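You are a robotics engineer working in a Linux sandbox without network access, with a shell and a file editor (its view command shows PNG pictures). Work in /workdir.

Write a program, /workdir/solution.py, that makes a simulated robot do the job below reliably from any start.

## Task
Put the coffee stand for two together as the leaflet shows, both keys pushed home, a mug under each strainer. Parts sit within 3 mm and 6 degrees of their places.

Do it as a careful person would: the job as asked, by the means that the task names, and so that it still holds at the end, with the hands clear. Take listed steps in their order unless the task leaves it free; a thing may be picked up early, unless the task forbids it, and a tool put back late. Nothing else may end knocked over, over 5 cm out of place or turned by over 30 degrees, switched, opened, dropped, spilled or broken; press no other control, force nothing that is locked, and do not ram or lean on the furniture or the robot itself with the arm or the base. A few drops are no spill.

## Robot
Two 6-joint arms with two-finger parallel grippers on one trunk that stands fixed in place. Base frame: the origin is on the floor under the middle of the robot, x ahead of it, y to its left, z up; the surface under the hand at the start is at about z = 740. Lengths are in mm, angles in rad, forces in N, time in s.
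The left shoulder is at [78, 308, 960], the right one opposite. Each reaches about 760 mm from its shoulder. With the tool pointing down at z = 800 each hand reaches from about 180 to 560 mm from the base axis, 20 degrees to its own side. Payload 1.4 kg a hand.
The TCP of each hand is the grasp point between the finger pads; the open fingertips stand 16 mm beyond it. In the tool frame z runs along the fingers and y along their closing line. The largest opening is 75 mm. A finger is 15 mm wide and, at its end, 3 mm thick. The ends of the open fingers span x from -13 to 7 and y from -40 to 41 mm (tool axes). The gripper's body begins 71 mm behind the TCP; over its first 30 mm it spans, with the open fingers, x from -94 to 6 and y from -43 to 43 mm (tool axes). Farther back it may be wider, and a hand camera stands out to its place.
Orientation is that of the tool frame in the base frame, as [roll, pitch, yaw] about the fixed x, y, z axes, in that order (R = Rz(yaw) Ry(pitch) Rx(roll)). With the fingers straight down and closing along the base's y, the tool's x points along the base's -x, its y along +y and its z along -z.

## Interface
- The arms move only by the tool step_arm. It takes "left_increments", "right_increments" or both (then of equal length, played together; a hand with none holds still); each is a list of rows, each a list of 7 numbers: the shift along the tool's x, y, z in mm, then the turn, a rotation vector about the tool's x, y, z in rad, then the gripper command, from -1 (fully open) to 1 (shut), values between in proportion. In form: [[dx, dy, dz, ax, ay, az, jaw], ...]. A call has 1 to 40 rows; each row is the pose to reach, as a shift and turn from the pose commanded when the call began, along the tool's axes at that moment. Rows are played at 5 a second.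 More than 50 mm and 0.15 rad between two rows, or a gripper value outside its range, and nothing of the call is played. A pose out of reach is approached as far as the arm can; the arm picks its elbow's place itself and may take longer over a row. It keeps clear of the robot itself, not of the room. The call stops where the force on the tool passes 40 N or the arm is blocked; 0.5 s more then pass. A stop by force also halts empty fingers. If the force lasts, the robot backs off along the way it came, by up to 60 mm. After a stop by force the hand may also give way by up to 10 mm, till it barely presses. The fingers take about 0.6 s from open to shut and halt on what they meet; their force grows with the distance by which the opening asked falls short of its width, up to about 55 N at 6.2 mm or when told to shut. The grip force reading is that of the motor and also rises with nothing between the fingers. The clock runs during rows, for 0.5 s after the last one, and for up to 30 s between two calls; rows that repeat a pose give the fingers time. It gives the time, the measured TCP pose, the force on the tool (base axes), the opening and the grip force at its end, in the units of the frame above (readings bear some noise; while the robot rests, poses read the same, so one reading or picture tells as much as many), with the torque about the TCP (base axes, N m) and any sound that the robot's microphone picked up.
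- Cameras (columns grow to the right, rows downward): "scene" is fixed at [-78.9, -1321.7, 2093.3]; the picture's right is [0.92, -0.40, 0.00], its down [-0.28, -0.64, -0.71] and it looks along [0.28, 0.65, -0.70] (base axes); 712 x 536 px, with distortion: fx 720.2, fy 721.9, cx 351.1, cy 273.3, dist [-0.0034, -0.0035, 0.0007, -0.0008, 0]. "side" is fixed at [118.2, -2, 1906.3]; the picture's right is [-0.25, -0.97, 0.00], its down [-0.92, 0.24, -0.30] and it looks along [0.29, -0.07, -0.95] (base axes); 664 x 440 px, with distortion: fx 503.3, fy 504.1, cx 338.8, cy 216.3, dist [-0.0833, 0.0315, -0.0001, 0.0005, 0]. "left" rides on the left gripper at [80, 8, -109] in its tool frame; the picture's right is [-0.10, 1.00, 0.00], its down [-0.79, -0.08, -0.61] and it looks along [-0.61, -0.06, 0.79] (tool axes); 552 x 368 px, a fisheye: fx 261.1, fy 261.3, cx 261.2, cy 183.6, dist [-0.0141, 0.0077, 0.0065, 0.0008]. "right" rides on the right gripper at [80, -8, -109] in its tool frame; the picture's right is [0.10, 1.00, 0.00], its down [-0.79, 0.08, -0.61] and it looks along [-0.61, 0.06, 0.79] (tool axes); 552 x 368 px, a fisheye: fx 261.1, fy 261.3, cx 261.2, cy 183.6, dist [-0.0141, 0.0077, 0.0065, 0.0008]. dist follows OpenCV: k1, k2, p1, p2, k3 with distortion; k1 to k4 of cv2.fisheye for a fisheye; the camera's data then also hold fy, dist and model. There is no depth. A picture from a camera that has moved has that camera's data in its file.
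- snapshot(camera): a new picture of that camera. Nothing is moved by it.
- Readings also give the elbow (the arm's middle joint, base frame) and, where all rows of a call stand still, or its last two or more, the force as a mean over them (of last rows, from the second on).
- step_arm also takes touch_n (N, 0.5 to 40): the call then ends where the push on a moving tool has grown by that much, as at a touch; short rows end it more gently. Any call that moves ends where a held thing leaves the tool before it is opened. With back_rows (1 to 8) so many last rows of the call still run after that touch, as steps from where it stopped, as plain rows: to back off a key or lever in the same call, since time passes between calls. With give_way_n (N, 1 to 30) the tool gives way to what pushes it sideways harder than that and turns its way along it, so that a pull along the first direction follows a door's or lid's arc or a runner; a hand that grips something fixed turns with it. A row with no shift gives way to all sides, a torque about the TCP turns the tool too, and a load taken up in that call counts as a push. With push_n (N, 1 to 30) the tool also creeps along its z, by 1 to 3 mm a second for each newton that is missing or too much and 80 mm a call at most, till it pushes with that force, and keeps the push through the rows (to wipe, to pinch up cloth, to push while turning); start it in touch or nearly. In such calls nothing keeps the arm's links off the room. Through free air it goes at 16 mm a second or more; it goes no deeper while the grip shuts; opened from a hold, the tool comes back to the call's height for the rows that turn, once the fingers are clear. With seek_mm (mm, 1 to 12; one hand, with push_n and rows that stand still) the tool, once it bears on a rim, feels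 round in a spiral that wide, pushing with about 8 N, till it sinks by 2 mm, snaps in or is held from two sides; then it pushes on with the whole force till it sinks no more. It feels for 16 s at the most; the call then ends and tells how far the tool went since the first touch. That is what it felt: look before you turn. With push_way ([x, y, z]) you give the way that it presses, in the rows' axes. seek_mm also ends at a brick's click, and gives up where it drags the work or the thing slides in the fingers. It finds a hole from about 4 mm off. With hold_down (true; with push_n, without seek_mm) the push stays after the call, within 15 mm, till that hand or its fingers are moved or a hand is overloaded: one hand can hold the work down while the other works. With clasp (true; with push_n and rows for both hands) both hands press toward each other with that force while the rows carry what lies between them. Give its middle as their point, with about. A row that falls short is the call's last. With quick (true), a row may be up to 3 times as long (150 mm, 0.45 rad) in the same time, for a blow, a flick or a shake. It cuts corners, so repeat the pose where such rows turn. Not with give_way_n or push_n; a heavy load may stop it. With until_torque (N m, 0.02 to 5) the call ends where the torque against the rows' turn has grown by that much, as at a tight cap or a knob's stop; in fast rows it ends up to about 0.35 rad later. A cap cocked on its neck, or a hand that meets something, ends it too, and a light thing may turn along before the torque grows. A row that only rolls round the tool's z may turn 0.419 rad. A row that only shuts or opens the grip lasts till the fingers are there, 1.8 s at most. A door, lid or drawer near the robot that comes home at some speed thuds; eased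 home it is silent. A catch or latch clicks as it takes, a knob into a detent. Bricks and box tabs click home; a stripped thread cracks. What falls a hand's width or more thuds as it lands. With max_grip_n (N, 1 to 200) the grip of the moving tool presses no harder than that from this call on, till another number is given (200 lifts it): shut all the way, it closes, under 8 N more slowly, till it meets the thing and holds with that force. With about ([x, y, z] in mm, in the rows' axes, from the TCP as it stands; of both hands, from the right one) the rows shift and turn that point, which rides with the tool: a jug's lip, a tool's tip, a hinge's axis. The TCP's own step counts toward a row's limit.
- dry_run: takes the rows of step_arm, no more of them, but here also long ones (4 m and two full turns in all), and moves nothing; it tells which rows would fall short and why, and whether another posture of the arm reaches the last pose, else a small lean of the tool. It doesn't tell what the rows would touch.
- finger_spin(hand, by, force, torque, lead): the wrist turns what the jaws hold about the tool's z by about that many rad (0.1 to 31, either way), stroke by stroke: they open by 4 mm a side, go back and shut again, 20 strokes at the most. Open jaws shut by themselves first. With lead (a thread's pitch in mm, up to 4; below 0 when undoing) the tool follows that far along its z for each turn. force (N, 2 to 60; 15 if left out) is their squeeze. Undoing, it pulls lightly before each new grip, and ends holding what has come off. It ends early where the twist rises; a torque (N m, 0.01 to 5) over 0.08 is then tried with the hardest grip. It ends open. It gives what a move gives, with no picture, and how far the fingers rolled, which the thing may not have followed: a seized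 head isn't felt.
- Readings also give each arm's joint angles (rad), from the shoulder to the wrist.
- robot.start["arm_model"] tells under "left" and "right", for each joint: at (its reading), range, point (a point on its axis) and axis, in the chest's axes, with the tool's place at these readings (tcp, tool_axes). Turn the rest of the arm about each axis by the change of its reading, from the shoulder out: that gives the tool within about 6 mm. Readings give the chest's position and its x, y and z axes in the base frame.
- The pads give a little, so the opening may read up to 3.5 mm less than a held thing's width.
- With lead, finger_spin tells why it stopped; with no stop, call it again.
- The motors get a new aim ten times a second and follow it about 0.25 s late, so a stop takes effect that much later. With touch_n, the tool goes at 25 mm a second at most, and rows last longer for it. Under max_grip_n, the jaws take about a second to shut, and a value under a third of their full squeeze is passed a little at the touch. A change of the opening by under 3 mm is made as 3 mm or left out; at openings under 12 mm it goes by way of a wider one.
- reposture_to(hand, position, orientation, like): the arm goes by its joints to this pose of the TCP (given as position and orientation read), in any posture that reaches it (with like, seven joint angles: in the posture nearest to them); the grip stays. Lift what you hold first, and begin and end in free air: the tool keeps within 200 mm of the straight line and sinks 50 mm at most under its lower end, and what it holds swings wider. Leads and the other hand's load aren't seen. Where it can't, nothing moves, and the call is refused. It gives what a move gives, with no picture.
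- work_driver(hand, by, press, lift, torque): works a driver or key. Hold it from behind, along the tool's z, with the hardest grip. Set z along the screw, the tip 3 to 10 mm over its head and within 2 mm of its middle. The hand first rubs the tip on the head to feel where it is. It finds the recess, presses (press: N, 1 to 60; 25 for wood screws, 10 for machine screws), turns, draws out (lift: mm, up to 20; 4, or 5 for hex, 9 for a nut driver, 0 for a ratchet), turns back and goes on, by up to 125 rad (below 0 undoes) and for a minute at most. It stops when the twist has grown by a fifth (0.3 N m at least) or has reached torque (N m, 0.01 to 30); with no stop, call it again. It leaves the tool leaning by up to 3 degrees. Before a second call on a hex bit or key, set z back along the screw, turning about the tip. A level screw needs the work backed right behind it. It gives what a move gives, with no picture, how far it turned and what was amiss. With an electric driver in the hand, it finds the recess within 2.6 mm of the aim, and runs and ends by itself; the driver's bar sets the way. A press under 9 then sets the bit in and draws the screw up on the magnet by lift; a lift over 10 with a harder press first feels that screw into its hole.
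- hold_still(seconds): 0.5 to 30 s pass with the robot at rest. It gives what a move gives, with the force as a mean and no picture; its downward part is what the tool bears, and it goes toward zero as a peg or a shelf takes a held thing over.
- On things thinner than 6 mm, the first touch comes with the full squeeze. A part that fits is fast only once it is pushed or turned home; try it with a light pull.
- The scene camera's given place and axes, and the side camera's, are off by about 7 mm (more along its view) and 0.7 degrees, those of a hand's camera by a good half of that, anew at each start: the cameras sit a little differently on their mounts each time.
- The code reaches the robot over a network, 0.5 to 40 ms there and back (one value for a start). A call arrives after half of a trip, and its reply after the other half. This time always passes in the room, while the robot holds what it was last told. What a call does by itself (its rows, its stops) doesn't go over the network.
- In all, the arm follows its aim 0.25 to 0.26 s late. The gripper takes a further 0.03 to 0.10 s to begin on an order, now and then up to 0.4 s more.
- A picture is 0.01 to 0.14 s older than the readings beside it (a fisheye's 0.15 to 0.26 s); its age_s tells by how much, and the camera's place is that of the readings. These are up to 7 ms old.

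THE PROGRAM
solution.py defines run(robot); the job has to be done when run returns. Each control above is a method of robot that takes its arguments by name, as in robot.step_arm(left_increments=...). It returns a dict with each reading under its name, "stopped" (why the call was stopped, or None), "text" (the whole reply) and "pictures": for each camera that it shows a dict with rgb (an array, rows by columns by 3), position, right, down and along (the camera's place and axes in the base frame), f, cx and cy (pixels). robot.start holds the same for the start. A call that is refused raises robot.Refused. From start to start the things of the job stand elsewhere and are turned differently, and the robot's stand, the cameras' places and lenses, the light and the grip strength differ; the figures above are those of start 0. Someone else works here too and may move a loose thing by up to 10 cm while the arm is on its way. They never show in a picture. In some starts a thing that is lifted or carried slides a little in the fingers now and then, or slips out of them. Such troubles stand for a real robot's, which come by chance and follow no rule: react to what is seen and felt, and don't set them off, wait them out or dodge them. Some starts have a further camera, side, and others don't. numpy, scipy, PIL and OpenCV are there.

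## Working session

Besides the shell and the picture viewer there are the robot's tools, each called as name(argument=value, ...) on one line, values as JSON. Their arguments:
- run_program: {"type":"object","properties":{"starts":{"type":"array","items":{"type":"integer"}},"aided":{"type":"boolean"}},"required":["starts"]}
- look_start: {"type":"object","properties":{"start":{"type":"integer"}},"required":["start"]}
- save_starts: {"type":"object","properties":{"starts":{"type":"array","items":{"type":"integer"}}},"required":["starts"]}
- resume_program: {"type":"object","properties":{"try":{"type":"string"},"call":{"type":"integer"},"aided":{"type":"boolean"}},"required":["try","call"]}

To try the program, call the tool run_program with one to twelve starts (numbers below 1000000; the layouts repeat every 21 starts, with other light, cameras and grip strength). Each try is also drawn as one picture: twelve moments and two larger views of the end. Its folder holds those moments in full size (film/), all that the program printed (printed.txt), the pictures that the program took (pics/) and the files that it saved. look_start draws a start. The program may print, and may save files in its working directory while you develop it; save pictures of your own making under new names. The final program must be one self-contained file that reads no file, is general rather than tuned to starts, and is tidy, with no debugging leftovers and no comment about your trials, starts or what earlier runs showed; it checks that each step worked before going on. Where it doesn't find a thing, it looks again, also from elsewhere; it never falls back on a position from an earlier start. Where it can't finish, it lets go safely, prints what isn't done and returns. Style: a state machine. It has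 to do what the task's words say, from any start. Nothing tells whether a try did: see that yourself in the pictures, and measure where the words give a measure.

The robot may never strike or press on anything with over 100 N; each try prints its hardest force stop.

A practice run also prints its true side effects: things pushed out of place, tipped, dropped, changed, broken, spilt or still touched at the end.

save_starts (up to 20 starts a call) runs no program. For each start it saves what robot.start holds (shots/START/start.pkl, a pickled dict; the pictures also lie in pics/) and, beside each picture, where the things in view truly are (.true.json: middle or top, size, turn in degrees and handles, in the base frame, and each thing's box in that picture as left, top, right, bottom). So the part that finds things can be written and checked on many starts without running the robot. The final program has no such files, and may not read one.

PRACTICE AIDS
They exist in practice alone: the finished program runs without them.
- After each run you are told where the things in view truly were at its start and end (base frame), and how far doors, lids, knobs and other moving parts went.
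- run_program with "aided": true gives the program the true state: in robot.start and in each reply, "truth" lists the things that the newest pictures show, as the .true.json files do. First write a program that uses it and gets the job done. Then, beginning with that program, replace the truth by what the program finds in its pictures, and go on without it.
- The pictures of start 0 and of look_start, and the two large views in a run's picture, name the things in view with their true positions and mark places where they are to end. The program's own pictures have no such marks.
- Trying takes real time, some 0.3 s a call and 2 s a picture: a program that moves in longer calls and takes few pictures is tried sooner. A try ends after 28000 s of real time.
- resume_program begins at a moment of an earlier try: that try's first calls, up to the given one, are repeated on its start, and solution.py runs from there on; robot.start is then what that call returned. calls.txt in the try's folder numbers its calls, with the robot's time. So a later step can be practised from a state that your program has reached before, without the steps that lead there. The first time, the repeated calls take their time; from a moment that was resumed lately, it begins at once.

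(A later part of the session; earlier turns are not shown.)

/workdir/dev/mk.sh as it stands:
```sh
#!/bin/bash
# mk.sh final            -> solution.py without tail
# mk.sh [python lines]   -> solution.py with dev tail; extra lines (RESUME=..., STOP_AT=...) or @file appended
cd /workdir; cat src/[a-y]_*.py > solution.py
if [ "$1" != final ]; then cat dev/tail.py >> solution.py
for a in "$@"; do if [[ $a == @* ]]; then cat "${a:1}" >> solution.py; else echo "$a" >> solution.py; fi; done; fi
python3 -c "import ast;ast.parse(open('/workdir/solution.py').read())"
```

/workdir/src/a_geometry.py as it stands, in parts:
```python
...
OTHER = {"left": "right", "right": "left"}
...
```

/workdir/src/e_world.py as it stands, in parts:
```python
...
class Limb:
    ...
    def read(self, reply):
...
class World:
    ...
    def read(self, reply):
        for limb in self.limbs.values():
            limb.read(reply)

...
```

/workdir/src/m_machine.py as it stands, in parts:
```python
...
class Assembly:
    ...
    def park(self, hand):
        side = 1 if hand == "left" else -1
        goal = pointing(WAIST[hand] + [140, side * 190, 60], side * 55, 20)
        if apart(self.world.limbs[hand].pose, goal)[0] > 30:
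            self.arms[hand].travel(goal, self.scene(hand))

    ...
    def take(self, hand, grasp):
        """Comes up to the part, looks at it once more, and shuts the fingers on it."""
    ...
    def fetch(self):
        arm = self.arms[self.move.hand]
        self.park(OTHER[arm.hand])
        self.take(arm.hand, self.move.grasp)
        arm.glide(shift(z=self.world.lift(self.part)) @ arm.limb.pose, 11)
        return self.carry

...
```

```bash
cd /workdir; grep "^X\|Trace\|END" runs/010_start12/log.txt | cut -c1-220
```

```text
X  (0, 0, 25) err [-1.2 -1.5 -6.2] e [  1. -12.   0.  -2.  -1.  -2.] J [0.726, 0.972, 0.0, 0.974, 0.901, 1.562, -0.035] F [0.2, 0.4, -1.7] [-0.01, -0.03, -0.01]
X rest (0, 0, 0) err [-1.3 -1.4 -6.4] e [  1. -13.  -0.  -1.  -1.  -0.] J [0.726, 0.972, 0.0, 0.974, 0.899, 1.562, -0.035] F [0.2, 0.1, -1.4] [0.0, 0.0, 0.04]
X rest (0, 0, 0) err [-1.3 -1.4 -6.3] e [  1. -12.  -0.  -1.  -1.  -0.] J [0.726, 0.972, 0.0, 0.974, 0.899, 1.562, -0.035] F [-1.3, 0.1, -1.1] [0.0, -0.02, -0.01]
X rest (0, 0, 0) err [-1.3 -1.4 -6.3] e [  1. -12.  -0.  -1.  -1.  -0.] J [0.726, 0.972, 0.0, 0.974, 0.899, 1.562, -0.035] F [0.2, 0.8, -1.4] [0.05, -0.02, -0.04]
X rest (0, 0, 0) err [-1.3 -1.4 -6.3] e [  1. -12.  -0.  -1.  -1.  -0.] J [0.726, 0.972, 0.0, 0.974, 0.899, 1.562, -0.035] F [0.2, 0.1, -1.8] [0.0, -0.02, 0.0]
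X rest (0, 0, 0) err [-1.2 -1.4 -6.2] e [  1. -13.   1.  -2.  -1.  -0.] J [0.726, 0.972, 0.0, 0.974, 0.899, 1.562, -0.035] F [-0.8, 0.4, -1.9] [0.0, -0.01, -0.05]
X rest (0, 0, 0) err [-1.2 -1.3 -6.2] e [  1. -13.   2.  -2.  -1.  -0.] J [0.726, 0.972, 0.0, 0.974, 0.899, 1.562, -0.035] F [-0.3, -1.0, -0.9] [0.01, -0.01, 0.03]
X up1 (0, 0, 1) err [-1.3 -1.1 -6.8] e [  0. -11.  -5.   4.  -1.  -1.] J [0.726, 0.972, 0.0, 0.97, 0.902, 1.562, -0.035] F [-0.8, 0.2, -1.7] [0.0, -0.03, 0.0]
X up1 (0, 0, 1) err [-1.4 -1.2 -6.3] e [ 0. -9. -8.  6. -1. -1.] J [0.726, 0.969, 0.0, 0.972, 0.902, 1.562, -0.035] F [-0.5, -0.6, -1.2] [0.0, -0.07, 0.01]
X up1 (0, 0, 1) err [-1.8 -2.1 -6.8] e [  1.  -8. -11.   5.  -2.   0.] J [0.726, 0.969, 0.0, 0.972, 0.906, 1.562, -0.035] F [0.8, 0.6, -1.6] [0.01, -0.04, -0.02]
X up1 (0, 0, 1) err [-1.4 -2.  -6.4] e [  2. -10.  -6.   2.  -1.  -1.] J [0.726, 0.969, 0.0, 0.965, 0.915, 1.562, -0.035] F [-0.6, -1.4, -1.9] [-0.01, -0.03, -0.04]
X up1 (0, 0, 1) err [-1.8 -1.5 -6.5] e [  0. -10.  -6.   2.  -1.  -1.] J [0.726, 0.969, 0.0, 0.962, 0.916, 1.562, -0.035] F [-0.2, -0.2, -1.2] [0.03, -0.01, -0.03]
X up1 (0, 0, 1) err [-1.4 -1.5 -5. ] e [ 1. -6. -7.  2. -2. -0.] J [0.726, 0.963, 0.0, 0.963, 0.916, 1.562, -0.035] F [2.4, 1.8, -0.2] [-0.01, 0.0, -0.04]
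X up1 (0, 0, 1) err [-2.  -1.4 -6.1] e [ -0.  -6. -11.   6.  -1.  -1.] J [0.728, 0.963, 0.0, 0.963, 0.918, 1.562, -0.033] F [-0.3, 0.7, -2.0] [0.0, -0.03, 0.02]
X up1 (0, 0, 1) err [-1.8 -0.7 -5.3] e [-1. -8. -5.  2. -2.  0.] J [0.728, 0.963, 0.0, 0.955, 0.925, 1.562, -0.035] F [5.8, 5.0, -1.1] [0.03, 0.0, 0.02]
X dn1 (0, 0, -1) err [-1.4 -1.2 -4.7] e [ 0. -7. -4.  0. -1. -1.] J [0.726, 0.963, 0.0, 0.956, 0.923, 1.562, -0.035] F [0.7, 1.3, -0.6] [-0.06, 0.0, -0.02]
X dn1 (0, 0, -1) err [-1.3 -1.1 -3.8] e [ 0. -7.  0. -3. -1. -1.] J [0.726, 0.963, 0.0, 0.958, 0.922, 1.562, -0.035] F [1.7, 1.3, -0.3] [-0.06, 0.01, -0.02]
X dn1 (0, 0, -1) err [-1.3 -1.1 -2.8] e [ 0. -7.  3. -7. -1. -1.] J [0.726, 0.963, 0.0, 0.958, 0.922, 1.562, -0.035] F [1.0, 0.8, -0.9] [0.01, -0.01, 0.0]
X dn1 (0, 0, -1) err [-1.1 -0.9 -2.1] e [ 0. -5.  3. -6. -1. -1.] J [0.726, 0.963, 0.0, 0.96, 0.918, 1.562, -0.035] F [2.3, 1.9, -0.3] [-0.02, 0.0, -0.01]
X dn1 (0, 0, -1) err [-2.  -1.7 -3.2] e [ 0. -2. -8. -1. -1. -1.] J [0.726, 0.962, 0.0, 0.97, 0.911, 1.562, -0.035] F [1.3, 1.6, -0.7] [-0.04, 0.02, 0.0]
X dn1 (0, 0, -1) err [-1.8 -1.5 -2.3] e [ 0. -3. -2. -6. -1. -1.] J [0.726, 0.963, 0.0, 0.97, 0.911, 1.562, -0.035] F [-0.2, -0.2, -0.4] [-0.07, 0.03, 0.01]
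X dn1 (0, 0, -1) err [-2.  -1.6 -2.8] e [  0.   1. -11.   2.  -1.  -1.] J [0.726, 0.962, 0.0, 0.977, 0.904, 1.562, -0.035] F [1.3, 1.1, -0.4] [-0.02, 0.05, 0.02]
X dn1 (0, 0, -1) err [-2.  -1.6 -2.8] e [  0.   0. -11.   2.  -1.  -1.] J [0.726, 0.962, 0.0, 0.981, 0.899, 1.562, -0.035] F [1.3, 1.0, -0.7] [-0.03, 0.04, 0.01]
X up3h (0, 0, 3) err [-2.1 -1.6 -5.6] e [  0.  -1. -19.  12.  -1.  -1.] J [0.726, 0.962, 0.0, 0.979, 0.901, 1.562, -0.035] F [-0.2, 0.0, -1.3] [-0.02, -0.01, 0.0]
X up3h (0, 0, 3) err [-2.  -1.8 -5.9] e [  1.  -5. -13.   6.  -1.  -0.] J [0.726, 0.962, 0.0, 0.969, 0.913, 1.562, -0.035] F [0.8, 0.1, -0.3] [-0.02, -0.04, 0.0]
X up3h (0, 0, 3) err [-1.9 -1.5 -6.6] e [  0.  -6. -13.   8.  -1.  -1.] J [0.726, 0.962, 0.0, 0.958, 0.923, 1.562, -0.035] F [0.7, -0.1, -1.8] [0.0, -0.02, 0.01]
X up3h (0, 0, 3) err [-1.5 -1.8 -5.3] e [ 1. -6. -9.  3. -2.  0.] J [0.726, 0.96, 0.0, 0.944, 0.939, 1.562, -0.035] F [0.5, 0.5, -0.4] [0.0, -0.01, 0.0]
X dn3h (0, 0, -3) err [-1.7 -1.4 -3.6] e [ 0. -3. -8.  1. -1. -1.] J [0.726, 0.96, 0.0, 0.953, 0.93, 1.562, -0.035] F [0.9, 1.2, -0.4] [-0.02, -0.01, -0.03]
X dn3h (0, 0, -3) err [-1.2 -1.2 -2.3] e [ 1. -1. -6.  1. -2. -0.] J [0.726, 0.958, 0.0, 0.96, 0.92, 1.562, -0.035] F [0.9, 1.0, -0.2] [-0.02, 0.01, 0.01]
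X dn3h (0, 0, -3) err [-0.5 -0.7 -0.6] e [ 1. -1. -0. -3. -2. -0.] J [0.726, 0.958, 0.0, 0.965, 0.911, 1.562, -0.035] F [1.0, 0.4, -0.2] [-0.03, 0.03, 0.01]
X dn3h (0, 0, -3) err [-0.6 -0.5  0.4] e [ 1.  2. -2. -2. -2. -1.] J [0.726, 0.958, 0.0, 0.976, 0.901, 1.562, -0.035] F [0.0, 0.0, 0.6] [-0.01, -0.02, 0.02]
X x-1 (-1, 0, 0) err [-0.7 -1.5 -2. ] e [ 2.  1. -8.  3. -2.  1.] J [0.726, 0.956, 0.0, 0.986, 0.894, 1.562, -0.035] F [0.4, 0.4, 0.6] [-0.02, 0.04, 0.02]
X x-1 (-1, 0, 0) err [-0.3 -1.3 -2.2] e [ 2. -2. -4.  2. -2.  1.] J [0.728, 0.956, 0.0, 0.988, 0.894, 1.562, -0.033] F [1.1, 0.9, -0.8] [-0.01, 0.0, 0.04]
X x-1 (-1, 0, 0) err [-0.4 -0.9 -3.2] e [ 1. -6.  0. -0. -2.  2.] J [0.73, 0.955, 0.0, 0.993, 0.89, 1.562, -0.033] F [7.9, 6.4, 0.4] [-0.06, 0.04, 0.04]
X x-1 (-1, 0, 0) err [-0.9 -1.6 -4.7] e [ 2. -8. -2. -0. -2.  1.] J [0.73, 0.953, 0.0, 1.005, 0.887, 1.562, -0.031] F [2.6, 2.1, 0.6] [-0.04, 0.02, 0.02]
X x-1 (-1, 0, 0) err [-0.8 -2.7 -4.4] e [ 3. -6. -5. -1. -2.  2.] J [0.73, 0.946, 0.0, 1.016, 0.881, 1.562, -0.031] F [4.2, 3.5, -0.9] [-0.03, 0.0, 0.05]
X x-1 (-1, 0, 0) err [-0.9 -2.5 -5.2] e [ 3. -7. -7.  2. -2.  2.] J [0.731, 0.944, 0.0, 1.025, 0.878, 1.562, -0.03] F [9.0, 6.9, -0.7] [-0.04, 0.07, 0.01]
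X x+1 (1, 0, 0) err [-2.  -2.6 -5.9] e [  2.  -5. -12.   4.  -3.   1.] J [0.731, 0.946, 0.0, 1.023, 0.878, 1.562, -0.03] F [-0.8, -0.5, -0.5] [0.02, 0.01, 0.0]
X x+1 (1, 0, 0) err [-2.8 -2.6 -5.7] e [  1.   1. -23.  10.  -4.   0.] J [0.731, 0.946, 0.0, 1.023, 0.878, 1.562, -0.03] F [0.6, -0.9, -0.9] [0.01, 0.01, -0.02]
X x+1 (1, 0, 0) err [-1.6 -3.  -3.6] e [  3.   3. -19.   7.  -2.  -1.] J [0.728, 0.946, 0.0, 1.014, 0.881, 1.562, -0.03] F [4.5, 4.2, -0.3] [0.01, 0.01, -0.01]
X x+1 (1, 0, 0) err [-2.2  0.1 -1.2] e [ -2.   4. -12.   5.  -1.  -1.] J [0.731, 0.949, 0.0, 0.998, 0.888, 1.562, -0.03] F [-2.4, -2.7, -1.5] [0.07, -0.01, 0.05]
X x+1 (1, 0, 0) err [-2.3 -0.8 -1.2] e [ -1.   6. -16.   6.  -1.  -4.] J [0.73, 0.949, 0.0, 0.998, 0.888, 1.562, -0.03] F [-2.1, -1.9, -0.9] [-0.02, -0.02, 0.03]
X x+1 (1, 0, 0) err [-1.3  0.2 -0.3] e [ -1.   5. -10.   5.  -1.  -4.] J [0.728, 0.956, 0.0, 0.981, 0.895, 1.562, -0.031] F [-2.9, -1.9, 0.7] [0.02, -0.01, -0.02]
X x-1h (-1, 0, 0) err [-0.8  0.1 -0.7] e [-1. -0. -2.  1. -1. -4.] J [0.73, 0.956, 0.0, 0.984, 0.894, 1.562, -0.031] F [0.8, 0.6, -0.7] [0.02, -0.01, 0.01]
X x-1h (-1, 0, 0) err [-0.9 -0.3 -1.5] e [-0. -1. -3.  1. -1. -1.] J [0.73, 0.955, 0.0, 0.988, 0.894, 1.562, -0.031] F [-0.3, 0.9, 0.1] [-0.01, -0.02, 0.01]
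X x-1h (-1, 0, 0) err [-1.3 -0.9 -3.5] e [ 0. -6. -2. -1. -1. -1.] J [0.73, 0.955, 0.0, 0.998, 0.888, 1.562, -0.031] F [-0.7, -0.2, -1.1] [0.02, 0.0, -0.01]
X x-1h (-1, 0, 0) err [-1.2 -1.2 -4.7] e [ 1. -6. -7.  4. -2. -0.] J [0.731, 0.953, 0.0, 1.005, 0.885, 1.562, -0.03] F [-0.5, -0.3, -1.0] [-0.02, -0.01, 0.01]
X x+1h (1, 0, 0) err [-1.3 -0.8 -3.2] e [ 0. -3. -6.  2. -1. -1.] J [0.731, 0.953, 0.0, 0.997, 0.89, 1.562, -0.03] F [-0.1, 0.2, -1.4] [-0.02, 0.01, 0.0]
X x+1h (1, 0, 0) err [-0.9  0.2 -1.4] e [-1. -3.  1. -1. -1. -2.] J [0.73, 0.955, 0.0, 0.988, 0.894, 1.562, -0.03] F [-0.8, -1.8, -0.9] [0.0, 0.02, 0.01]
X x+1h (1, 0, 0) err [-1.1  0.   0.3] e [-1.  2. -3. -1. -1. -3.] J [0.73, 0.955, 0.0, 0.981, 0.897, 1.562, -0.031] F [0.2, -0.4, -0.4] [-0.02, 0.02, 0.01]
X x+1h (1, 0, 0) err [-1.4  0.2  0. ] e [-2.  3. -5.  0. -1. -3.] J [0.728, 0.958, 0.0, 0.976, 0.901, 1.562, -0.031] F [-2.3, -2.0, -0.9] [-0.02, 0.02, 0.01]
X rest (0, 0, 0) err [-1.4  0.2  0. ] e [-2.  3. -5.  0. -1. -3.] J [0.728, 0.96, 0.0, 0.976, 0.901, 1.562, -0.031] F [-1.6, -1.9, -0.5] [-0.01, 0.03, -0.01]
X rest (0, 0, 0) err [-1.4  0.2  0. ] e [-2.  3. -5.  0. -1. -3.] J [0.728, 0.96, 0.0, 0.976, 0.901, 1.562, -0.031] F [-1.9, -1.4, -0.5] [-0.01, 0.01, 0.01]
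X rest (0, 0, 0) err [-1.4  0.2  0. ] e [-2.  3. -5.  0. -1. -3.] J [0.728, 0.96, 0.0, 0.976, 0.901, 1.562, -0.031] F [-1.6, -1.5, -1.4] [-0.05, 0.01, -0.04]
X rest (0, 0, 0) err [-1.4  0.2  0. ] e [-2.  3. -5.  0. -1. -3.] J [0.728, 0.96, 0.0, 0.976, 0.901, 1.562, -0.031] F [-2.3, -1.4, -0.5] [0.02, 0.0, -0.03]
X hold [445.8, 44.3, 838.2] [0.728, 0.96, 0.0, 0.976, 0.901, 1.562, -0.031]
X hold [445.8, 44.3, 838.2] [0.728, 0.96, 0.0, 0.974, 0.901, 1.562, -0.031]
X hold [445.8, 44.3, 838.2] [0.728, 0.96, 0.0, 0.974, 0.901, 1.562, -0.031]
```

```bash
cd /workdir; python3 - <<'E'
p='src/m_machine.py';s=open(p).read()
s=s.replace('''        arm = self.arms[self.move.hand]
        self.take(arm.hand, self.move.grasp)''','''        arm = self.arms[self.move.hand]
        self.park(OTHER[arm.hand])
        self.take(arm.hand, self.move.grasp)''')
open(p,'w').write(s)
E
dev/mk.sh "STOP_AT=lambda m,s: s=='fetch' and m.part.name=='board'" "RESUME='/workdir/runs/009_start12/ck/0376_fetch.pkl'"
```

```text
(no output)
```

resume_program(try="runs/009_start12", call=376, aided=true)

```text
start 12: the program ran to its end; ended at 577 s after 144 calls; force stops 0; side effects: duo post0 is still touched; picture: runs/011_start12/film.png
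truly, at the start (base frame, mm): stand post middle [500.0, 224.0, 749.0], turned -179.0 degrees; wooden key middle [279.0, 328.0, 750.0], turned -104.0 degrees; drip dish middle [437.0, -261.0, 748.0], turned -174.0 degrees; blue enamel mug middle [720.0, -273.0, 771.0], turned -55.0 degrees; strainer cone middle [412.0, -449.0, 812.0], turned 0.0 degrees; stand post middle [504.0, 316.0, 749.0], turned 180.0 degrees; wooden key middle [649.0, 254.0, 750.0], turned 96.0 degrees; drip dish middle [289.0, -165.0, 748.0], turned -32.0 degrees; blue enamel mug middle [588.0, -260.0, 771.0], turned 97.0 degrees; strainer cone middle [508.0, -449.0, 812.0], turned 0.0 degrees; top board middle [600.0, 0.0, 759.0], turned -90.0 degrees; painted crest middle [530.0, 380.0, 776.0], turned 0.0 degrees; stand base middle [445.0, 0.0, 756.0], turned -90.0 degrees
truly, at the end (base frame, mm): stand post middle [444.0, 126.0, 905.0], turned -90.0 degrees; wooden key middle [279.0, 328.0, 750.0], turned -104.0 degrees; drip dish middle [446.0, 57.0, 776.0], turned -101.0 degrees; blue enamel mug middle [437.0, -54.0, 803.0], turned 178.0 degrees; strainer cone middle [412.0, -449.0, 812.0], turned 0.0 degrees; stand post middle [445.0, -125.0, 870.0], turned 90.0 degrees; wooden key middle [649.0, 254.0, 750.0], turned 96.0 degrees; drip dish middle [446.0, -55.0, 776.0], turned -17.0 degrees; blue enamel mug middle [437.0, 56.0, 803.0], turned -170.0 degrees; strainer cone middle [508.0, -449.0, 812.0], turned 0.0 degrees; top board middle [600.0, 0.0, 759.0], turned -90.0 degrees; painted crest middle [530.0, 380.0, 776.0], turned 0.0 degrees; stand base middle [445.0, 0.0, 756.0], turned -90.0 degrees; leaflet middle [806.0, 110.0, 873.0], turned -99.0 degrees
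Trouble: the post stops 3 mm short of its seat
```

```bash
cd /workdir; grep -v "truth stand base" runs/011_start12/log.txt | cut -c1-200 | head -170
```

```text
STATE #376 t=0 real=283 fetch post
  #377 420.2 l n13 d[ 378.1  165.1 -180.4] p[420.4 236.  961.2] F[ 3.4 -0.3  1.6] g68.4 0.0  
  #378 423.1 l n12 d[285.6 163.9 -92.4] p[ 202.5  494.3 1020.5] F[2.8 1.9 2.6] g68.4 0.1  
  #379 424.5 r n3 d[0. 0. 0.] p[ 212.6 -481.2 1011.6] F[-0.8 -1.   0.7] g67.7 0.2  
  #380 427.9 r n14 d[251.5 214.5 136.2] p[ 271.  -196.9  806. ] F[ 3.6 -1.2 -3.2] g67.7 0.1  
  #381 428.7 r n1 d[0. 0. 0.] p[ 269.1 -196.1  805.6] F[ 0.  -0.7 -1. ] g67.7 0.1  
LOOK #382 right 2.0s bas:0.59/260 pos:0.66/214 mug:0.52/70 dis:0.82/59 boa:0.69/65 | 
     post loose in base [  44.2 -191.9    9.5 -124.7   -5.7 -125.4] sd [0.76 0.39 0.45 0.14 0.3  1.03]
     truth stand post [500.0, 224.0, 749.0] -179.0 90 [740.0, 758.0]
     truth stand post [264.0, -160.0, 749.0] 95.0 90 [740.0, 758.0]
  #383 430.1 r n1 d[ 3.4 -0.1  1.4] p[ 269.  -193.1  805.4] F[-0.4 -0.5 -1.2] g67.7 0.0  
  #384 430.9 r n1 d[-0.   0.7 10.5] p[ 270.  -187.2  799.3] F[ 0.8 -1.3  1.5] g67.7 0.0  
  #385 431.6 r n1 d[-1.5 -0.8 12.8] p[ 267.8 -181.3  787.3] F[-1.1 -0.5  1.3] g67.7 0.0  
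  #386 432.4 r n1 d[0.4 0.7 9.8] p[ 266.4 -175.2  778.5] F[ 2.5 -1.6 -2.3] g67.7 0.0  
  #387 433.3 r n2 d[ 0.4  0.8 -1. ] p[ 267.2 -174.7  778.6] F[-0.3 -0.5 -1.4] g67.7 0.1  
  #388 434.3 r n2 d[-0.1  0.  -1.1] p[ 267.2 -174.9  779.6] F[ 0.1 -0.5 -1. ] g67.7 0.1  
  #389 435.1 r n1 d[-0.3  0.6  6.5] p[ 268.6 -172.5  775.5] F[-0.6  0.1  1.5] g67.7 0.1  
  #390 435.8 r n1 d[-0.3 -0.9  8.5] p[ 266.2 -168.4  768.2] F[-0.1 -1.   1. ] g67.7 0.1  
  #391 436.6 r n1 d[0.1 1.  6.4] p[ 266.6 -165.3  762.8] F[-0.4 -0.5  0.4] g67.7 0.0  
  #392 437.3 r n1 d[0.3 0.4 6.8] p[ 266.7 -160.   757.7] F[-1.1 -0.4  2.9] g67.7 0.0  
  #393 438.3 r n2 d[-1.2 -0.5 -0.4] p[ 267.1 -160.2  757.3] F[ 1.3 -0.3 -2.5] g67.7 0.0  
  #394 439.2 r n2 d[-0.8 -0.9 -0.6] p[ 265.2 -161.5  757. ] F[-0.1  0.1  0.9] g67.7 0.1  
  #395 440.2 r n2 d[ 0.4  1.  -0.3] p[ 265.7 -160.7  757.2] F[-1.3 -1.2 -3.6] g67.7 0.1  
  #396 441.1 r n2 d[-0.3  0.5 -0.5] p[ 265.5 -161.2  757.5] F[ 1.7 -0.4 -3.6] g67.7 0.0  
  #397 442.5 r n3 d[0. 0. 0.] p[ 265.2 -161.8  757.2] F[ 0.3 -0.9  0.2] g49.7 52.4  
  #398 443.2 r n1 d[ 4.1 -0.5 -6.1] p[ 265.9 -162.6  763.8] F[-0.1  0.1 -2.1] g49.7 52.1  
  #399 444.0 r n1 d[ 5.1 -1.2 -6.2] p[ 264.8 -161.9  769.9] F[ 2.  -1.  -4.2] g49.7 52.0  
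  #400 444.7 r n1 d[ 5.2 -0.4 -7.7] p[ 265.4 -162.4  779.5] F[ 1.2 -0.5 -2.6] g49.7 52.2  
STATE #400 t=445 real=306 carry post
  #401 445.5 r n1 d[0. 0. 0.] p[ 265.2 -162.5  779.5] F[-0.6  0.2 -1.8] g49.7 51.8  
LOOK #402 right 2.0s bas:0.59/248 pos:0.69/161 dis:0.77/64 mug:0.53/40 | 
     post held in base [  44.  -193.7   30.1 -125.4   -7.  -125.4] sd [1.42 0.52 0.73 0.2  0.54 0.96] off grasp [ 0.7 -0.2 -2.8 -0.5 -0.6 -0.4]
     truth stand post [500.0, 224.0, 749.0] -179.0 90 [740.0, 758.0]
     truth stand post [263.0, -161.0, 771.0] -99.0 90 [761.0, 781.0]
PLAN post 0.9s right w50 tcp[ 14.2   0.2 119.3] z[-0.83 -0.01 -0.57] > seat [125.   0.  13.] cost 1.1
STATE #402 t=446 real=309 fit post
  #403 450.9 r n16 d[ 40.3  40.4 -58.5] p[ 312.1 -161.5  845.2] F[0.5 0.5 0.9] g49.7 52.3  
  #404 454.7 r n16 d[-131.9   55.3  -38.9] p[ 444.1 -140.6  906. ] F[-6.2  1.  -1.3] g49.7 51.8  
  #405 455.6 r n2 d[ 1.3 -2.9  2.3] p[ 447.9 -139.5  905. ] F[ 0.6  1.1 -0.4] g49.7 52.6  
  #406 456.6 r n2 d[1.4 1.  1. ] p[ 446.8 -140.   903. ] F[-0.5  0.3 -0.4] g49.7 51.4  
  #407 457.3 r n1 d[0. 0. 0.] p[ 446.8 -140.1  903. ] F[-0.6  0.5  0. ] g49.7 51.6  
LOOK #408 right 2.2s boa:0.68/293 pos:0.72/163 lea:0.57/95 bas:0.78/64 pos:0.74/54 key:0.69/23 key:0.77/20 cre:0.77/11 | 
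     post held in base [124.4  -0.9  48.6  -0.1   0.3   1. ] sd [1.31 0.36 0.73 0.18 0.53 0.91] off grasp [ 0.8 -0.1 -3.  -0.1 -0.6 -0.2]
     truth stand post [500.0, 224.0, 749.0] -179.0 90 [740.0, 758.0]
     truth stand post [444.0, -127.0, 906.0] 91.0 1 [788.0, 1023.0]
STATE #408 t=457 real=323 insert post
  #409 459.5 l n3 d[0. 0. 0.] p[ 201.8  494.7 1020.4] F[ 1.7 -0.5  0.9] g74.5 0.1  
  #410 462.3 l n11 d[  12.7 -312.7   34.4] p[441.1 301.7 967.5] F[-4.4  1.4 -1.4] g74.5 0.1  
  #411 464.8 l n10 d[  27.  -398.6   -5.8] p[388.5 -87.9 888.9] F[-2.1  2.4  2.1] g74.5 0.0  
  #412 465.6 l n1 d[0. 0. 0.] p[388.5 -87.8 888.9] F[-0.6  0.9  0.5] g74.5 0.0  
LOOK #413 left 2.4s mug:0.58/239 pos:0.60/217 boa:0.68/161 bas:0.85/127 lea:0.63/82 mug:0.64/72 dis:0.77/56 str:0.48/43 str:0.65/16 dis:0.90/11 | 
     post held in base [126.1  -0.8  48.8   0.    0.9   0.8] sd [0.45 0.34 0.3  0.17 0.24 0.38] off grasp [-0.3 -0.3 -0.8 -0.4 -0.  -0.2]
     truth stand post [500.0, 224.0, 749.0] -179.0 90 [740.0, 758.0]
     truth stand post [444.0, -127.0, 906.0] 91.0 1 [788.0, 1023.0]
  #414 467.0 r n1 d[ 2.8 -0.8  3.6] p[ 447.9 -139.1  896.6] F[-1.6  0.2 -0.5] g49.7 51.6  
  #415 467.7 r n1 d[1.1 0.  2.9] p[ 448.  -137.7  895.5] F[-0.8 -1.2 -1.9] g49.7 52.3  
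  #416 468.7 r n2 d[1.  0.2 1.1] p[ 448.4 -137.2  895.1] F[ 6.6 -1.4 -1.3] g49.7 51.9  
  #417 469.6 r n2 d[1.  0.7 0.5] p[ 446.5 -137.   892.5] F[ 0.9 -1.2 -0.2] g49.7 51.8  
  #418 470.6 r n2 d[-1.1 -1.  -1.3] p[ 447.2 -137.4  893.4] F[-1.7  0.  -1.2] g49.7 51.6  
  #419 471.5 r n2 d[-0.6 -0.4 -0.4] p[ 447.4 -137.9  894.3] F[-1.7  0.  -0.6] g49.7 51.5  
  #420 472.5 r n2 d[-0.1 -0.2  0.5] p[ 447.3 -137.4  894.3] F[-1.6  0.4 -1.9] g49.7 52.2  
  #421 473.2 r n1 d[ 2.4 -0.5  1.7] p[ 448.7 -137.4  893.3] F[1.1 0.2 0.1] g49.7 51.5  
  #422 474.0 r n1 d[2.4 0.9 1.8] p[ 447.3 -137.   890.7] F[-0.7  0.3 -1.1] g49.7 51.5  
  #423 474.7 r n1 d[ 2.6 -0.5  1.4] p[ 448.3 -137.3  888.3] F[-0.4 -0.3 -0.3] g49.7 51.8  
  #424 475.5 r n1 d[2.4 0.5 1.7] p[ 447.4 -137.5  886.1] F[-0.8  0.2  0.3] g49.7 51.6  
  #425 476.2 r n1 d[ 2.3 -0.4  1.8] p[ 446.8 -137.   883.3] F[ 1.2  0.4 -0.3] g49.7 51.9  
  #426 477.0 r n1 d[ 2.5 -1.   1.4] p[ 447.1 -137.1  878.2] F[-5.4  0.8 -0.3] g49.7 52.2  
  #427 477.8 r n1 d[ 2.5 -0.7  1.5] p[ 447.6 -138.   875.3] F[-1.7  0.6 -0.4] g49.7 51.6  
  #428 478.5 r n1 d[ 2.  -0.2  2.3] p[ 446.8 -136.6  872.6] F[ 2.1  0.2 -0.5] g49.7 52.1  
  #429 479.3 r n1 d[ 2.8 -1.   1.2] p[ 447.3 -136.8  870.5] F[-0.7  0.6 -0.3] g49.7 51.4  
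  #430 480.0 r n1 d[ 2.7 -0.5  1.4] p[ 447.6 -137.1  867.4] F[ 5.9 -2.2 -0.1] g49.7 52.0  
  #431 480.8 r n1 d[ 2.5 -0.2  1.6] p[ 447.7 -137.4  866.9] F[-0.7 -0.4  0.7] g49.7 51.9  
  #432 481.5 r n1 d[ 2.3 -0.1  1.8] p[ 447.1 -136.9  866.9] F[-1.9  0.1  3.4] g49.7 52.3  
  #433 482.3 r n1 d[ 2.6 -0.7  1.4] p[ 447.4 -137.8  866.9] F[-0.2  0.   3.2] g49.7 51.8  
  #434 483.0 r n1 d[ 2.1 -0.4  2.2] p[ 447.  -136.8  866.6] F[-3.8 -1.3  5.4] g49.7 51.9  
  #435 483.8 r n1 d[ 2.6 -0.8  1.3] p[ 446.9 -136.4  866.6] F[-0.9 -2.6  7. ] g49.7 52.0  
  #436 484.5 r n1 d[ 2.8 -0.9  1. ] p[ 447.1 -136.8  866.5] F[-2.7 -1.4  6.6] g49.7 52.5  
  #437 485.3 r n1 d[ 2.6 -0.7  1.3] p[ 447.2 -136.5  866.4] F[-3.4 -1.9  8. ] g49.7 51.5  
  #438 486.0 r n1 d[ 2.8 -0.6  1.1] p[ 447.5 -136.1  866.4] F[-5.6 -2.2  9.1] g49.7 52.0  
  #439 486.8 r n1 d[ 3.1 -0.3  0.8] p[ 447.4 -136.2  866.3] F[-1.6 -2.1  9.3] g49.7 52.2  
  #440 487.5 r n1 d[ 3.  -0.3  0.8] p[ 447.5 -136.3  866. ] F[-3.1 -2.9 10.6] g49.7 52.3  
  #441 488.3 r n1 d[ 3.  -0.2  0.9] p[ 447.6 -136.2  865.8] F[-4.5 -2.2 10.6] g49.7 52.3  
  #442 489.0 r n1 d[ 3.  -0.1  0.8] p[ 447.6 -136.4  865.6] F[-4.9 -2.4 11.8] g49.7 52.1  
  #443 490.0 r n2 d[-30.6   4.4 -15.2] p[ 447.3 -135.8  867.1] F[ 0.7 -0.5 -0.9] g49.7 52.4  
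STATE #443 t=490 real=369 release post
  #444 491.3 r n3 d[0. 0. 0.] p[ 447.6 -136.   867.2] F[-1.6 -0.5  0.6] g68.4 0.1  
  #445 492.1 r n1 d[-0.1  0.2 -5.8] p[ 449.7 -138.1  869.9] F[ 1.1  1.  -0.2] g68.4 0.0  
  #446 492.9 r n1 d[ 1.   2.4 -8.2] p[ 448.2 -147.4  872.6] F[-1.3 -0.1 -1.9] g68.4 0.1  
  #447 493.6 r n1 d[-2.2  1.1 -4.9] p[ 448.  -149.9  876.4] F[-5.7  1.3 -1.4] g68.4 0.0  
  #448 494.4 r n1 d[-0.6  0.8 -6.4] p[ 446.5 -155.4  880.1] F[-1.3  0.  -1. ] g68.4 0.1  
  #449 495.3 r n2 d[ -0.7   0.4 -17.2] p[ 446.9 -169.1  890.3] F[-4.3  2.1 -1.4] g68.4 0.0  
  #450 496.3 r n2 d[ -0.7   0.5 -17.4] p[ 447.8 -182.8  902.7] F[-2.   0.7 -1.4] g68.4 0.1  
  #451 497.0 r n1 d[0. 0. 0.] p[ 447.8 -182.7  902.7] F[-1.2  0.1  0.4] g68.4 0.0  
LOOK #452 right 1.9s boa:0.65/334 pos:0.79/197 lea:0.61/176 bas:0.78/91 pos:0.74/53 mug:0.25/27 key:0.72/23 key:0.71/19 cre:0.79/14 dis:0.45/10 | 
     post fitted in base [121.9  -0.3  13.2  -0.1   0.7   1.4] sd [1.65 0.4  0.46 0.18 0.55 1.72]
     truth stand post [500.0, 224.0, 749.0] -179.0 90 [740.0, 758.0]
     truth stand post [445.0, -125.0, 870.0] 90.0 0 [753.0, 987.0]
STATE #452 t=497 real=376 choose post
  #453 500.5 l n11 d[  91.8  316.2 -208.1] p[427.8 296.6 915.8] F[ 3.6 -2.  -1.7] g74.5 0.0  
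  #454 503.2 l n11 d[ 166.1  223.1 -148.6] p[ 201.4  493.7 1020.1] F[2.4 2.  3.4] g74.5 0.1  
  #455 506.4 r n13 d[  70.2   91.3 -197.9] p[ 364.  -386.8  962.9] F[ 1.2  0.2 -2.6] g68.4 0.1  
  #456 509.6 r n13 d[ 139.2  -22.6 -119.6] p[ 212.3 -480.9 1011.1] F[ 2.6 -0.9  1.6] g68.4 0.1  
LOOK #457 side 1.2s boa:0.70/271 lea:0.81/233 bas:0.72/134 pos:0.69/78 str:0.77/64 mug:0.64/59 str:0.86/57 mug:0.64/54 pos:0.69/52 cre:0.83/31 key:0.73/23 dis:0.74/21 dis:0.56/20 key:0.83/20 | 
     post fitted in base [122.4  -0.3  13.3  -0.1   0.3   1. ] sd [1.51 0.38 0.45 0.16 0.45 1.48]
     truth stand post [500.0, 224.0, 749.0] -179.0 90 [740.0, 758.0]
     truth stand post [445.0, -125.0, 870.0] 90.0 0 [753.0, 987.0]
PLAN post 0.1s left w50 tcp[ 13.1   0.  112.8] z[-0.98  0.   -0.17] > seat [-125.    0.   13.] cost 3.6
STATE #457 t=510 real=385 fetch post
  #458 511.5 l n3 d[0. 0. 0.] p[ 201.   493.3 1021.3] F[ 1.  -0.2  0.4] g68.4 0.0  
  #459 514.7 l n13 d[ 108.6 -391.9  159.5] p[470.2 219.5 811.2] F[-0.4  0.5  1.8] g68.4 0.0  
  #460 515.5 l n1 d[0. 0. 0.] p[470.1 219.1 811.3] F[-1.9 -0.4  0.5] g68.4 0.1  
LOOK #461 left 2.1s boa:0.71/294 bas:0.71/281 pos:0.73/224 mug:0.51/126 dis:0.48/88 cre:0.89/105 lea:0.72/27 | 
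     post loose in base [-222.3  -61.5    8.8  -68.7  -69.6  -68.2] sd [0.25 0.17 0.19 0.07 0.08 0.15]
     truth stand post [500.0, 224.0, 749.0] -179.0 90 [740.0, 758.0]
     truth stand post [445.0, -125.0, 870.0] 90.0 0 [753.0, 987.0]
  #462 516.8 l n1 d[0.5 2.3 0.4] p[469.9 221.3 812.1] F[-5.8  1.3 -0.5] g68.4 0.1  
  #463 517.7 l n1 d[-5.8  0.3  9.2] p[474.3 221.6 802.1] F[-11.2   2.8  -0.5] g68.4 0.0  
  #464 518.5 l n1 d[-5.9  0.1  9.1] p[478.1 222.  791.6] F[-6.6  1.3  0.3] g68.4 0.1  
  #465 519.2 l n1 d[-6.5 -0.3  8.5] p[483.8 221.  782.1] F[-12.2   0.9   1. ] g68.4 0.0  
  #466 520.0 l n1 d[-3.4  0.2  5.4] p[486.6 220.8 775. ] F[-6.9  1.1  1.1] g68.4 0.1  
  #467 520.7 l n1 d[-3.   0.6  4.2] p[489.8 220.7 771.7] F[-12.7   2.4   0.4] g68.4 0.1  
  #468 521.6 l n1 d[-2.9  0.7  6.8] p[491.3 220.6 763.1] F[11.5 -1.4 -2.2] g68.4 0.0  
  #469 522.3 l n1 d[-3.6  1.1  3.9] p[495.2 223.2 760.3] F[11.2 -3.  -1.9] g68.4 0.1  
  #470 523.3 l n2 d[ 0.5 -1.7  1.7] p[494.  222.6 758.5] F[ 0.  -0.3  0.5] g68.4 0.0  
  #471 524.2 l n2 d[-0.4 -1.  -0.3] p[493.8 221.  757.7] F[ 9.7 -1.2 -1.4] g68.4 0.1  
  #472 525.2 l n2 d[-0.4  0.6 -1.1] p[494.1 223.  758.7] F[-10.5   1.7   1.4] g68.4 0.0  
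  #473 526.1 l n2 d[-0.4 -1.5 -0.1] p[493.9 221.7 757. ] F[ 2.6 -0.4  0.3] g68.4 0.0  
  #474 527.1 l n2 d[-0.3 -0.1 -1.8] p[493.9 221.7 758.2] F[ 2.5  0.4 -0.1] g68.4 0.1  
  #475 528.4 l n3 d[0. 0. 0.] p[495.7 221.6 760.3] F[2.1 0.  0. ] g49.7 51.6  
  #476 529.2 l n1 d[ 1.2  0.1 -7.3] p[493.6 222.3 761.2] F[ 3.7 -1.  -2.5] g49.7 51.8  
  #477 530.1 l n1 d[  0.1  -0.3 -13.9] p[496.8 221.3 776.7] F[-11.3   1.8  -0.2] g49.7 52.4  
  #478 530.9 l n1 d[ 1.9  0.3 -5.4] p[496.4 221.6 780.9] F[ 0.   1.4 -2.8] g49.7 51.6  
STATE #478 t=531 real=403 carry post
  #479 531.6 l n1 d[0. 0. 0.] p[496.1 221.1 780.5] F[ 2.1 -0.3 -1.9] g49.7 51.7  
LOOK #480 left 2.2s boa:0.69/324 bas:0.65/267 pos:0.79/151 cre:0.89/129 dis:0.44/76 lea:0.77/23 mug:0.43/11 | 
     post held in base [-222.7  -61.1   27.7  -68.5  -69.6  -68.4] sd [0.9  0.41 3.02 0.17 0.39 1.89] off grasp [-0.8  0.1 -1.8 -0.2 -0.3 -0. ]
     truth stand post [502.0, 224.0, 769.0] 7.0 90 [759.0, 779.0]
     truth stand post [445.0, -125.0, 870.0] 90.0 0 [753.0, 987.0]
PLAN post 0.1s left w50 tcp[ 14.7  -0.1 113.8] z[-0.99 -0.   -0.17] > seat [-125.   -0.   13.] cost 2.1
STATE #480 t=532 real=405 fit post
  #481 535.7 l n11 d[  26.4  -14.6 -158.2] p[490.2 205.7 940.5] F[-5.5 -1.8 -2.3] g49.7 52.0  
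  #482 538.5 l n11 d[ 23.9 -62.7  68.3] p[445.2 135.1 903. ] F[-1.9 -1.3  0. ] g49.7 52.3  
  #483 539.4 l n2 d[ 2.3 -0.8  3.3] p[443.4 131.7 899.7] F[-0.8 -0.6  0.2] g49.7 51.7  
  #484 540.2 l n1 d[0. 0. 0.] p[443.4 131.7 899.7] F[-1.   0.1 -0.3] g49.7 52.0  
LOOK #485 left 2.1s pos:0.88/147 lea:0.79/76 boa:0.43/27 | 
     post held in base [-124.3   -2.1   49.    -0.    -0.8 -179.8] sd [1.04 0.83 3.11 0.23 0.42 1.89] off grasp [-0.6  0.2 -3.  -0.1 -0.6 -0. ]
     truth stand post [444.0, 128.0, 907.0] -90.0 1 [790.0, 1025.0]
     truth stand post [445.0, -125.0, 870.0] 90.0 0 [753.0, 987.0]
STATE #485 t=540 real=416 insert post
  #486 543.9 r n3 d[0. 0. 0.] p[ 211.5 -481.1 1010.8] F[-0.6  0.7  0.4] g74.5 0.1  
  #487 548.9 r n12 d[ 76.  321.6 -94.5] p[ 422.5 -219.4 1073.4] F[ 1.3 -0.4 -0.3] g74.5 0.0  
  #488 551.9 r n12 d[ 97.9 378.7 145.1] p[376.6 139.9 870.7] F[-3.8 -9.3  0.4] g74.5 0.0  
  #489 552.6 r n1 d[0. 0. 0.] p[376.4 140.1 871.1] F[-0.9 -2.1  0.2] g74.5 0.0  
LOOK #490 right 2.2s pos:0.66/227 lea:0.52/147 mug:0.61/126 bas:0.77/113 key:0.75/57 boa:0.70/51 key:0.69/41 dis:0.47/27 | 
     post held in base [-125.4   -2.1   50.7    1.2   -0.9 -179.6] sd [0.31 0.71 0.43 0.21 0.18 0.35] off grasp [ 0.4  0.1 -0.6 -0.   0.1 -0. ]
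     truth stand post [444.0, 128.0, 907.0] -90.0 1 [790.0, 1024.0]
     truth stand post [445.0, -125.0, 870.0] 90.0 0 [753.0, 987.0]
  #491 553.9 l n1 d[5.  0.  1.9] p[443.3 130.9 895.3] F[0.7 0.9 0. ] g49.7 52.9  
  #492 554.6 l n1 d[5.8 0.5 2.4] p[444.6 129.3 890.2] F[-3.2 -1.1  1.3] g49.7 51.9  
  #493 555.6 l n2 d[ 1.  -0.4 -0.2] p[442.6 129.2 887.4] F[-3.5 -0.1  0.7] g49.7 52.3  
  #494 556.5 l n2 d[-1.5  1.9 -0.9] p[445.  129.4 889.3] F[-1.1 -1.3 -1.1] g49.7 52.1  
  #495 557.3 l n1 d[ 2.9 -1.   0.3] p[445.6 129.4 886.1] F[-1.2 -0.4  1.4] g49.7 52.0  
  #496 558.0 l n1 d[ 3.  -1.7  0.3] p[443.5 130.8 883.8] F[-6.  -3.  -0.1] g49.7 51.5  
  #497 558.8 l n1 d[2.8 0.5 1.5] p[444.9 129.  881.4] F[ 2.2  1.5 -2.2] g49.7 51.7  
  #498 559.5 l n1 d[ 3.  -1.  -0.2] p[444.4 129.3 879.5] F[ 3.1  1.7 -1.6] g49.7 52.5  
  #499 560.3 l n1 d[ 3.  -0.5  0.1] p[444.6 130.7 874.6] F[ 4.   3.2 -2.3] g49.7 52.5  
  #500 561.0 l n1 d[ 2.7 -0.7  1.4] p[444.3 129.  870.6] F[ 1.2 -0.1 -1. ] g49.7 51.2  
  #501 561.8 l n1 d[ 3.2 -0.5 -0.3] p[443.8 129.6 869.9] F[-1.  -1.  -0.5] g49.7 51.9  
  #502 562.5 l n1 d[3.  0.  0.2] p[444.5 130.1 867.3] F[-1.1 -1.3  0. ] g49.7 51.6  
  #503 563.3 l n1 d[ 2.8 -0.7  0.7] p[444.3 129.6 866.5] F[-0.1 -0.4 -0.2] g49.7 52.3  
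```

```bash
cd /workdir
grep -v "truth stand base" runs/011_start12/log.txt | cut -c1-200 | tail -n +170; python3 - <<'E'
import cv2,numpy as np
ims=[cv2.imread(f'/workdir/runs/011_start12/ov/{n:04d}.jpg') for n in (413,490,452,485)]
cv2.imwrite('/workdir/tmp/a.png',cv2.resize(np.vstack([np.hstack(ims[:2]),np.hstack(ims[2:])]),None,fx=.8,fy=.8,interpolation=cv2.INTER_AREA))
E
```

```text
  #503 563.3 l n1 d[ 2.8 -0.7  0.7] p[444.3 129.6 866.5] F[-0.1 -0.4 -0.2] g49.7 52.3  
  #504 564.0 l n1 d[ 2.9 -0.5  0.2] p[444.5 129.5 862.5] F[ 2.3  2.  -2.1] g49.7 51.3  
  #505 564.8 l n1 d[ 3.1 -0.7  0.1] p[443.4 129.1 862.2] F[-4.9 -3.4  3.1] g49.7 52.2  
  #506 565.6 l n1 d[ 3.2  0.3 -0.4] p[444.9 130.  862. ] F[-3.8 -1.4  3.6] g49.7 52.3  
  #507 566.3 l n1 d[ 2.9 -1.1  0.5] p[444.4 129.4 861.9] F[1.4 1.5 2.6] g49.7 52.3  
  #508 567.5 l n1 d[ 3.1 -0.6 -0.1] p[444.4 130.1 861.8] F[4.6 3.8 0.2] g49.7 51.8  
  #509 568.2 l n1 d[ 2.8 -0.6  0.5] p[444.  130.2 861.4] F[0.1 0.3 4.4] g49.7 52.1  
  #510 569.0 l n1 d[ 2.8 -0.2  0.6] p[444.2 129.6 861.3] F[0.5 2.5 5.2] g49.7 52.6  
  #511 569.7 l n1 d[ 3.1 -0.4 -0. ] p[443.9 129.2 861.3] F[0.2 1.6 4.8] g49.7 51.9  
  #512 570.5 l n1 d[ 3.2 -0.2 -0.4] p[444.  129.7 860.6] F[-5.5 -2.4  7. ] g49.7 51.7  
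  #513 571.2 l n1 d[ 2.9 -0.2 -0. ] p[444.4 129.5 860.5] F[0.5 2.6 5.6] g49.7 52.1  
  #514 572.0 l n1 d[ 3.  -0.6 -0.2] p[444.1 129.9 860.2] F[1.2 3.  8. ] g49.7 51.9  
  #515 572.7 l n1 d[ 3.1 -0.3  0.2] p[443.7 129.7 860.1] F[0.2 0.  8.7] g49.7 52.1  
  #516 573.5 l n1 d[ 3.1  0.1 -0. ] p[444.  129.9 859.7] F[-2.1 -1.   8.9] g49.7 52.4  
  #517 574.4 l n2 d[-33.4   4.   -2.5] p[443.7 129.8 864.8] F[-0.9  1.1  0.9] g49.7 51.6  
  #518 575.2 l n1 d[-10.8   1.2  -2.2] p[444.1 129.7 866.7] F[ 2.6 -0.4 -3.7] g49.7 51.8  
  #519 576.1 l n2 d[-19.7   1.9  -4.4] p[441.5 130.2 886.3] F[ 1.  -0.3 -2.6] g49.7 52.1  
  #520 576.9 l n1 d[-11.2   3.8  -2.6] p[444.2 130.2 898.6] F[ 3.5  2.  -2.6] g49.7 51.6  
TROUBLE the post stops 3 mm short of its seat
STATE #520 t=577 real=469 recover post
END real=469
```

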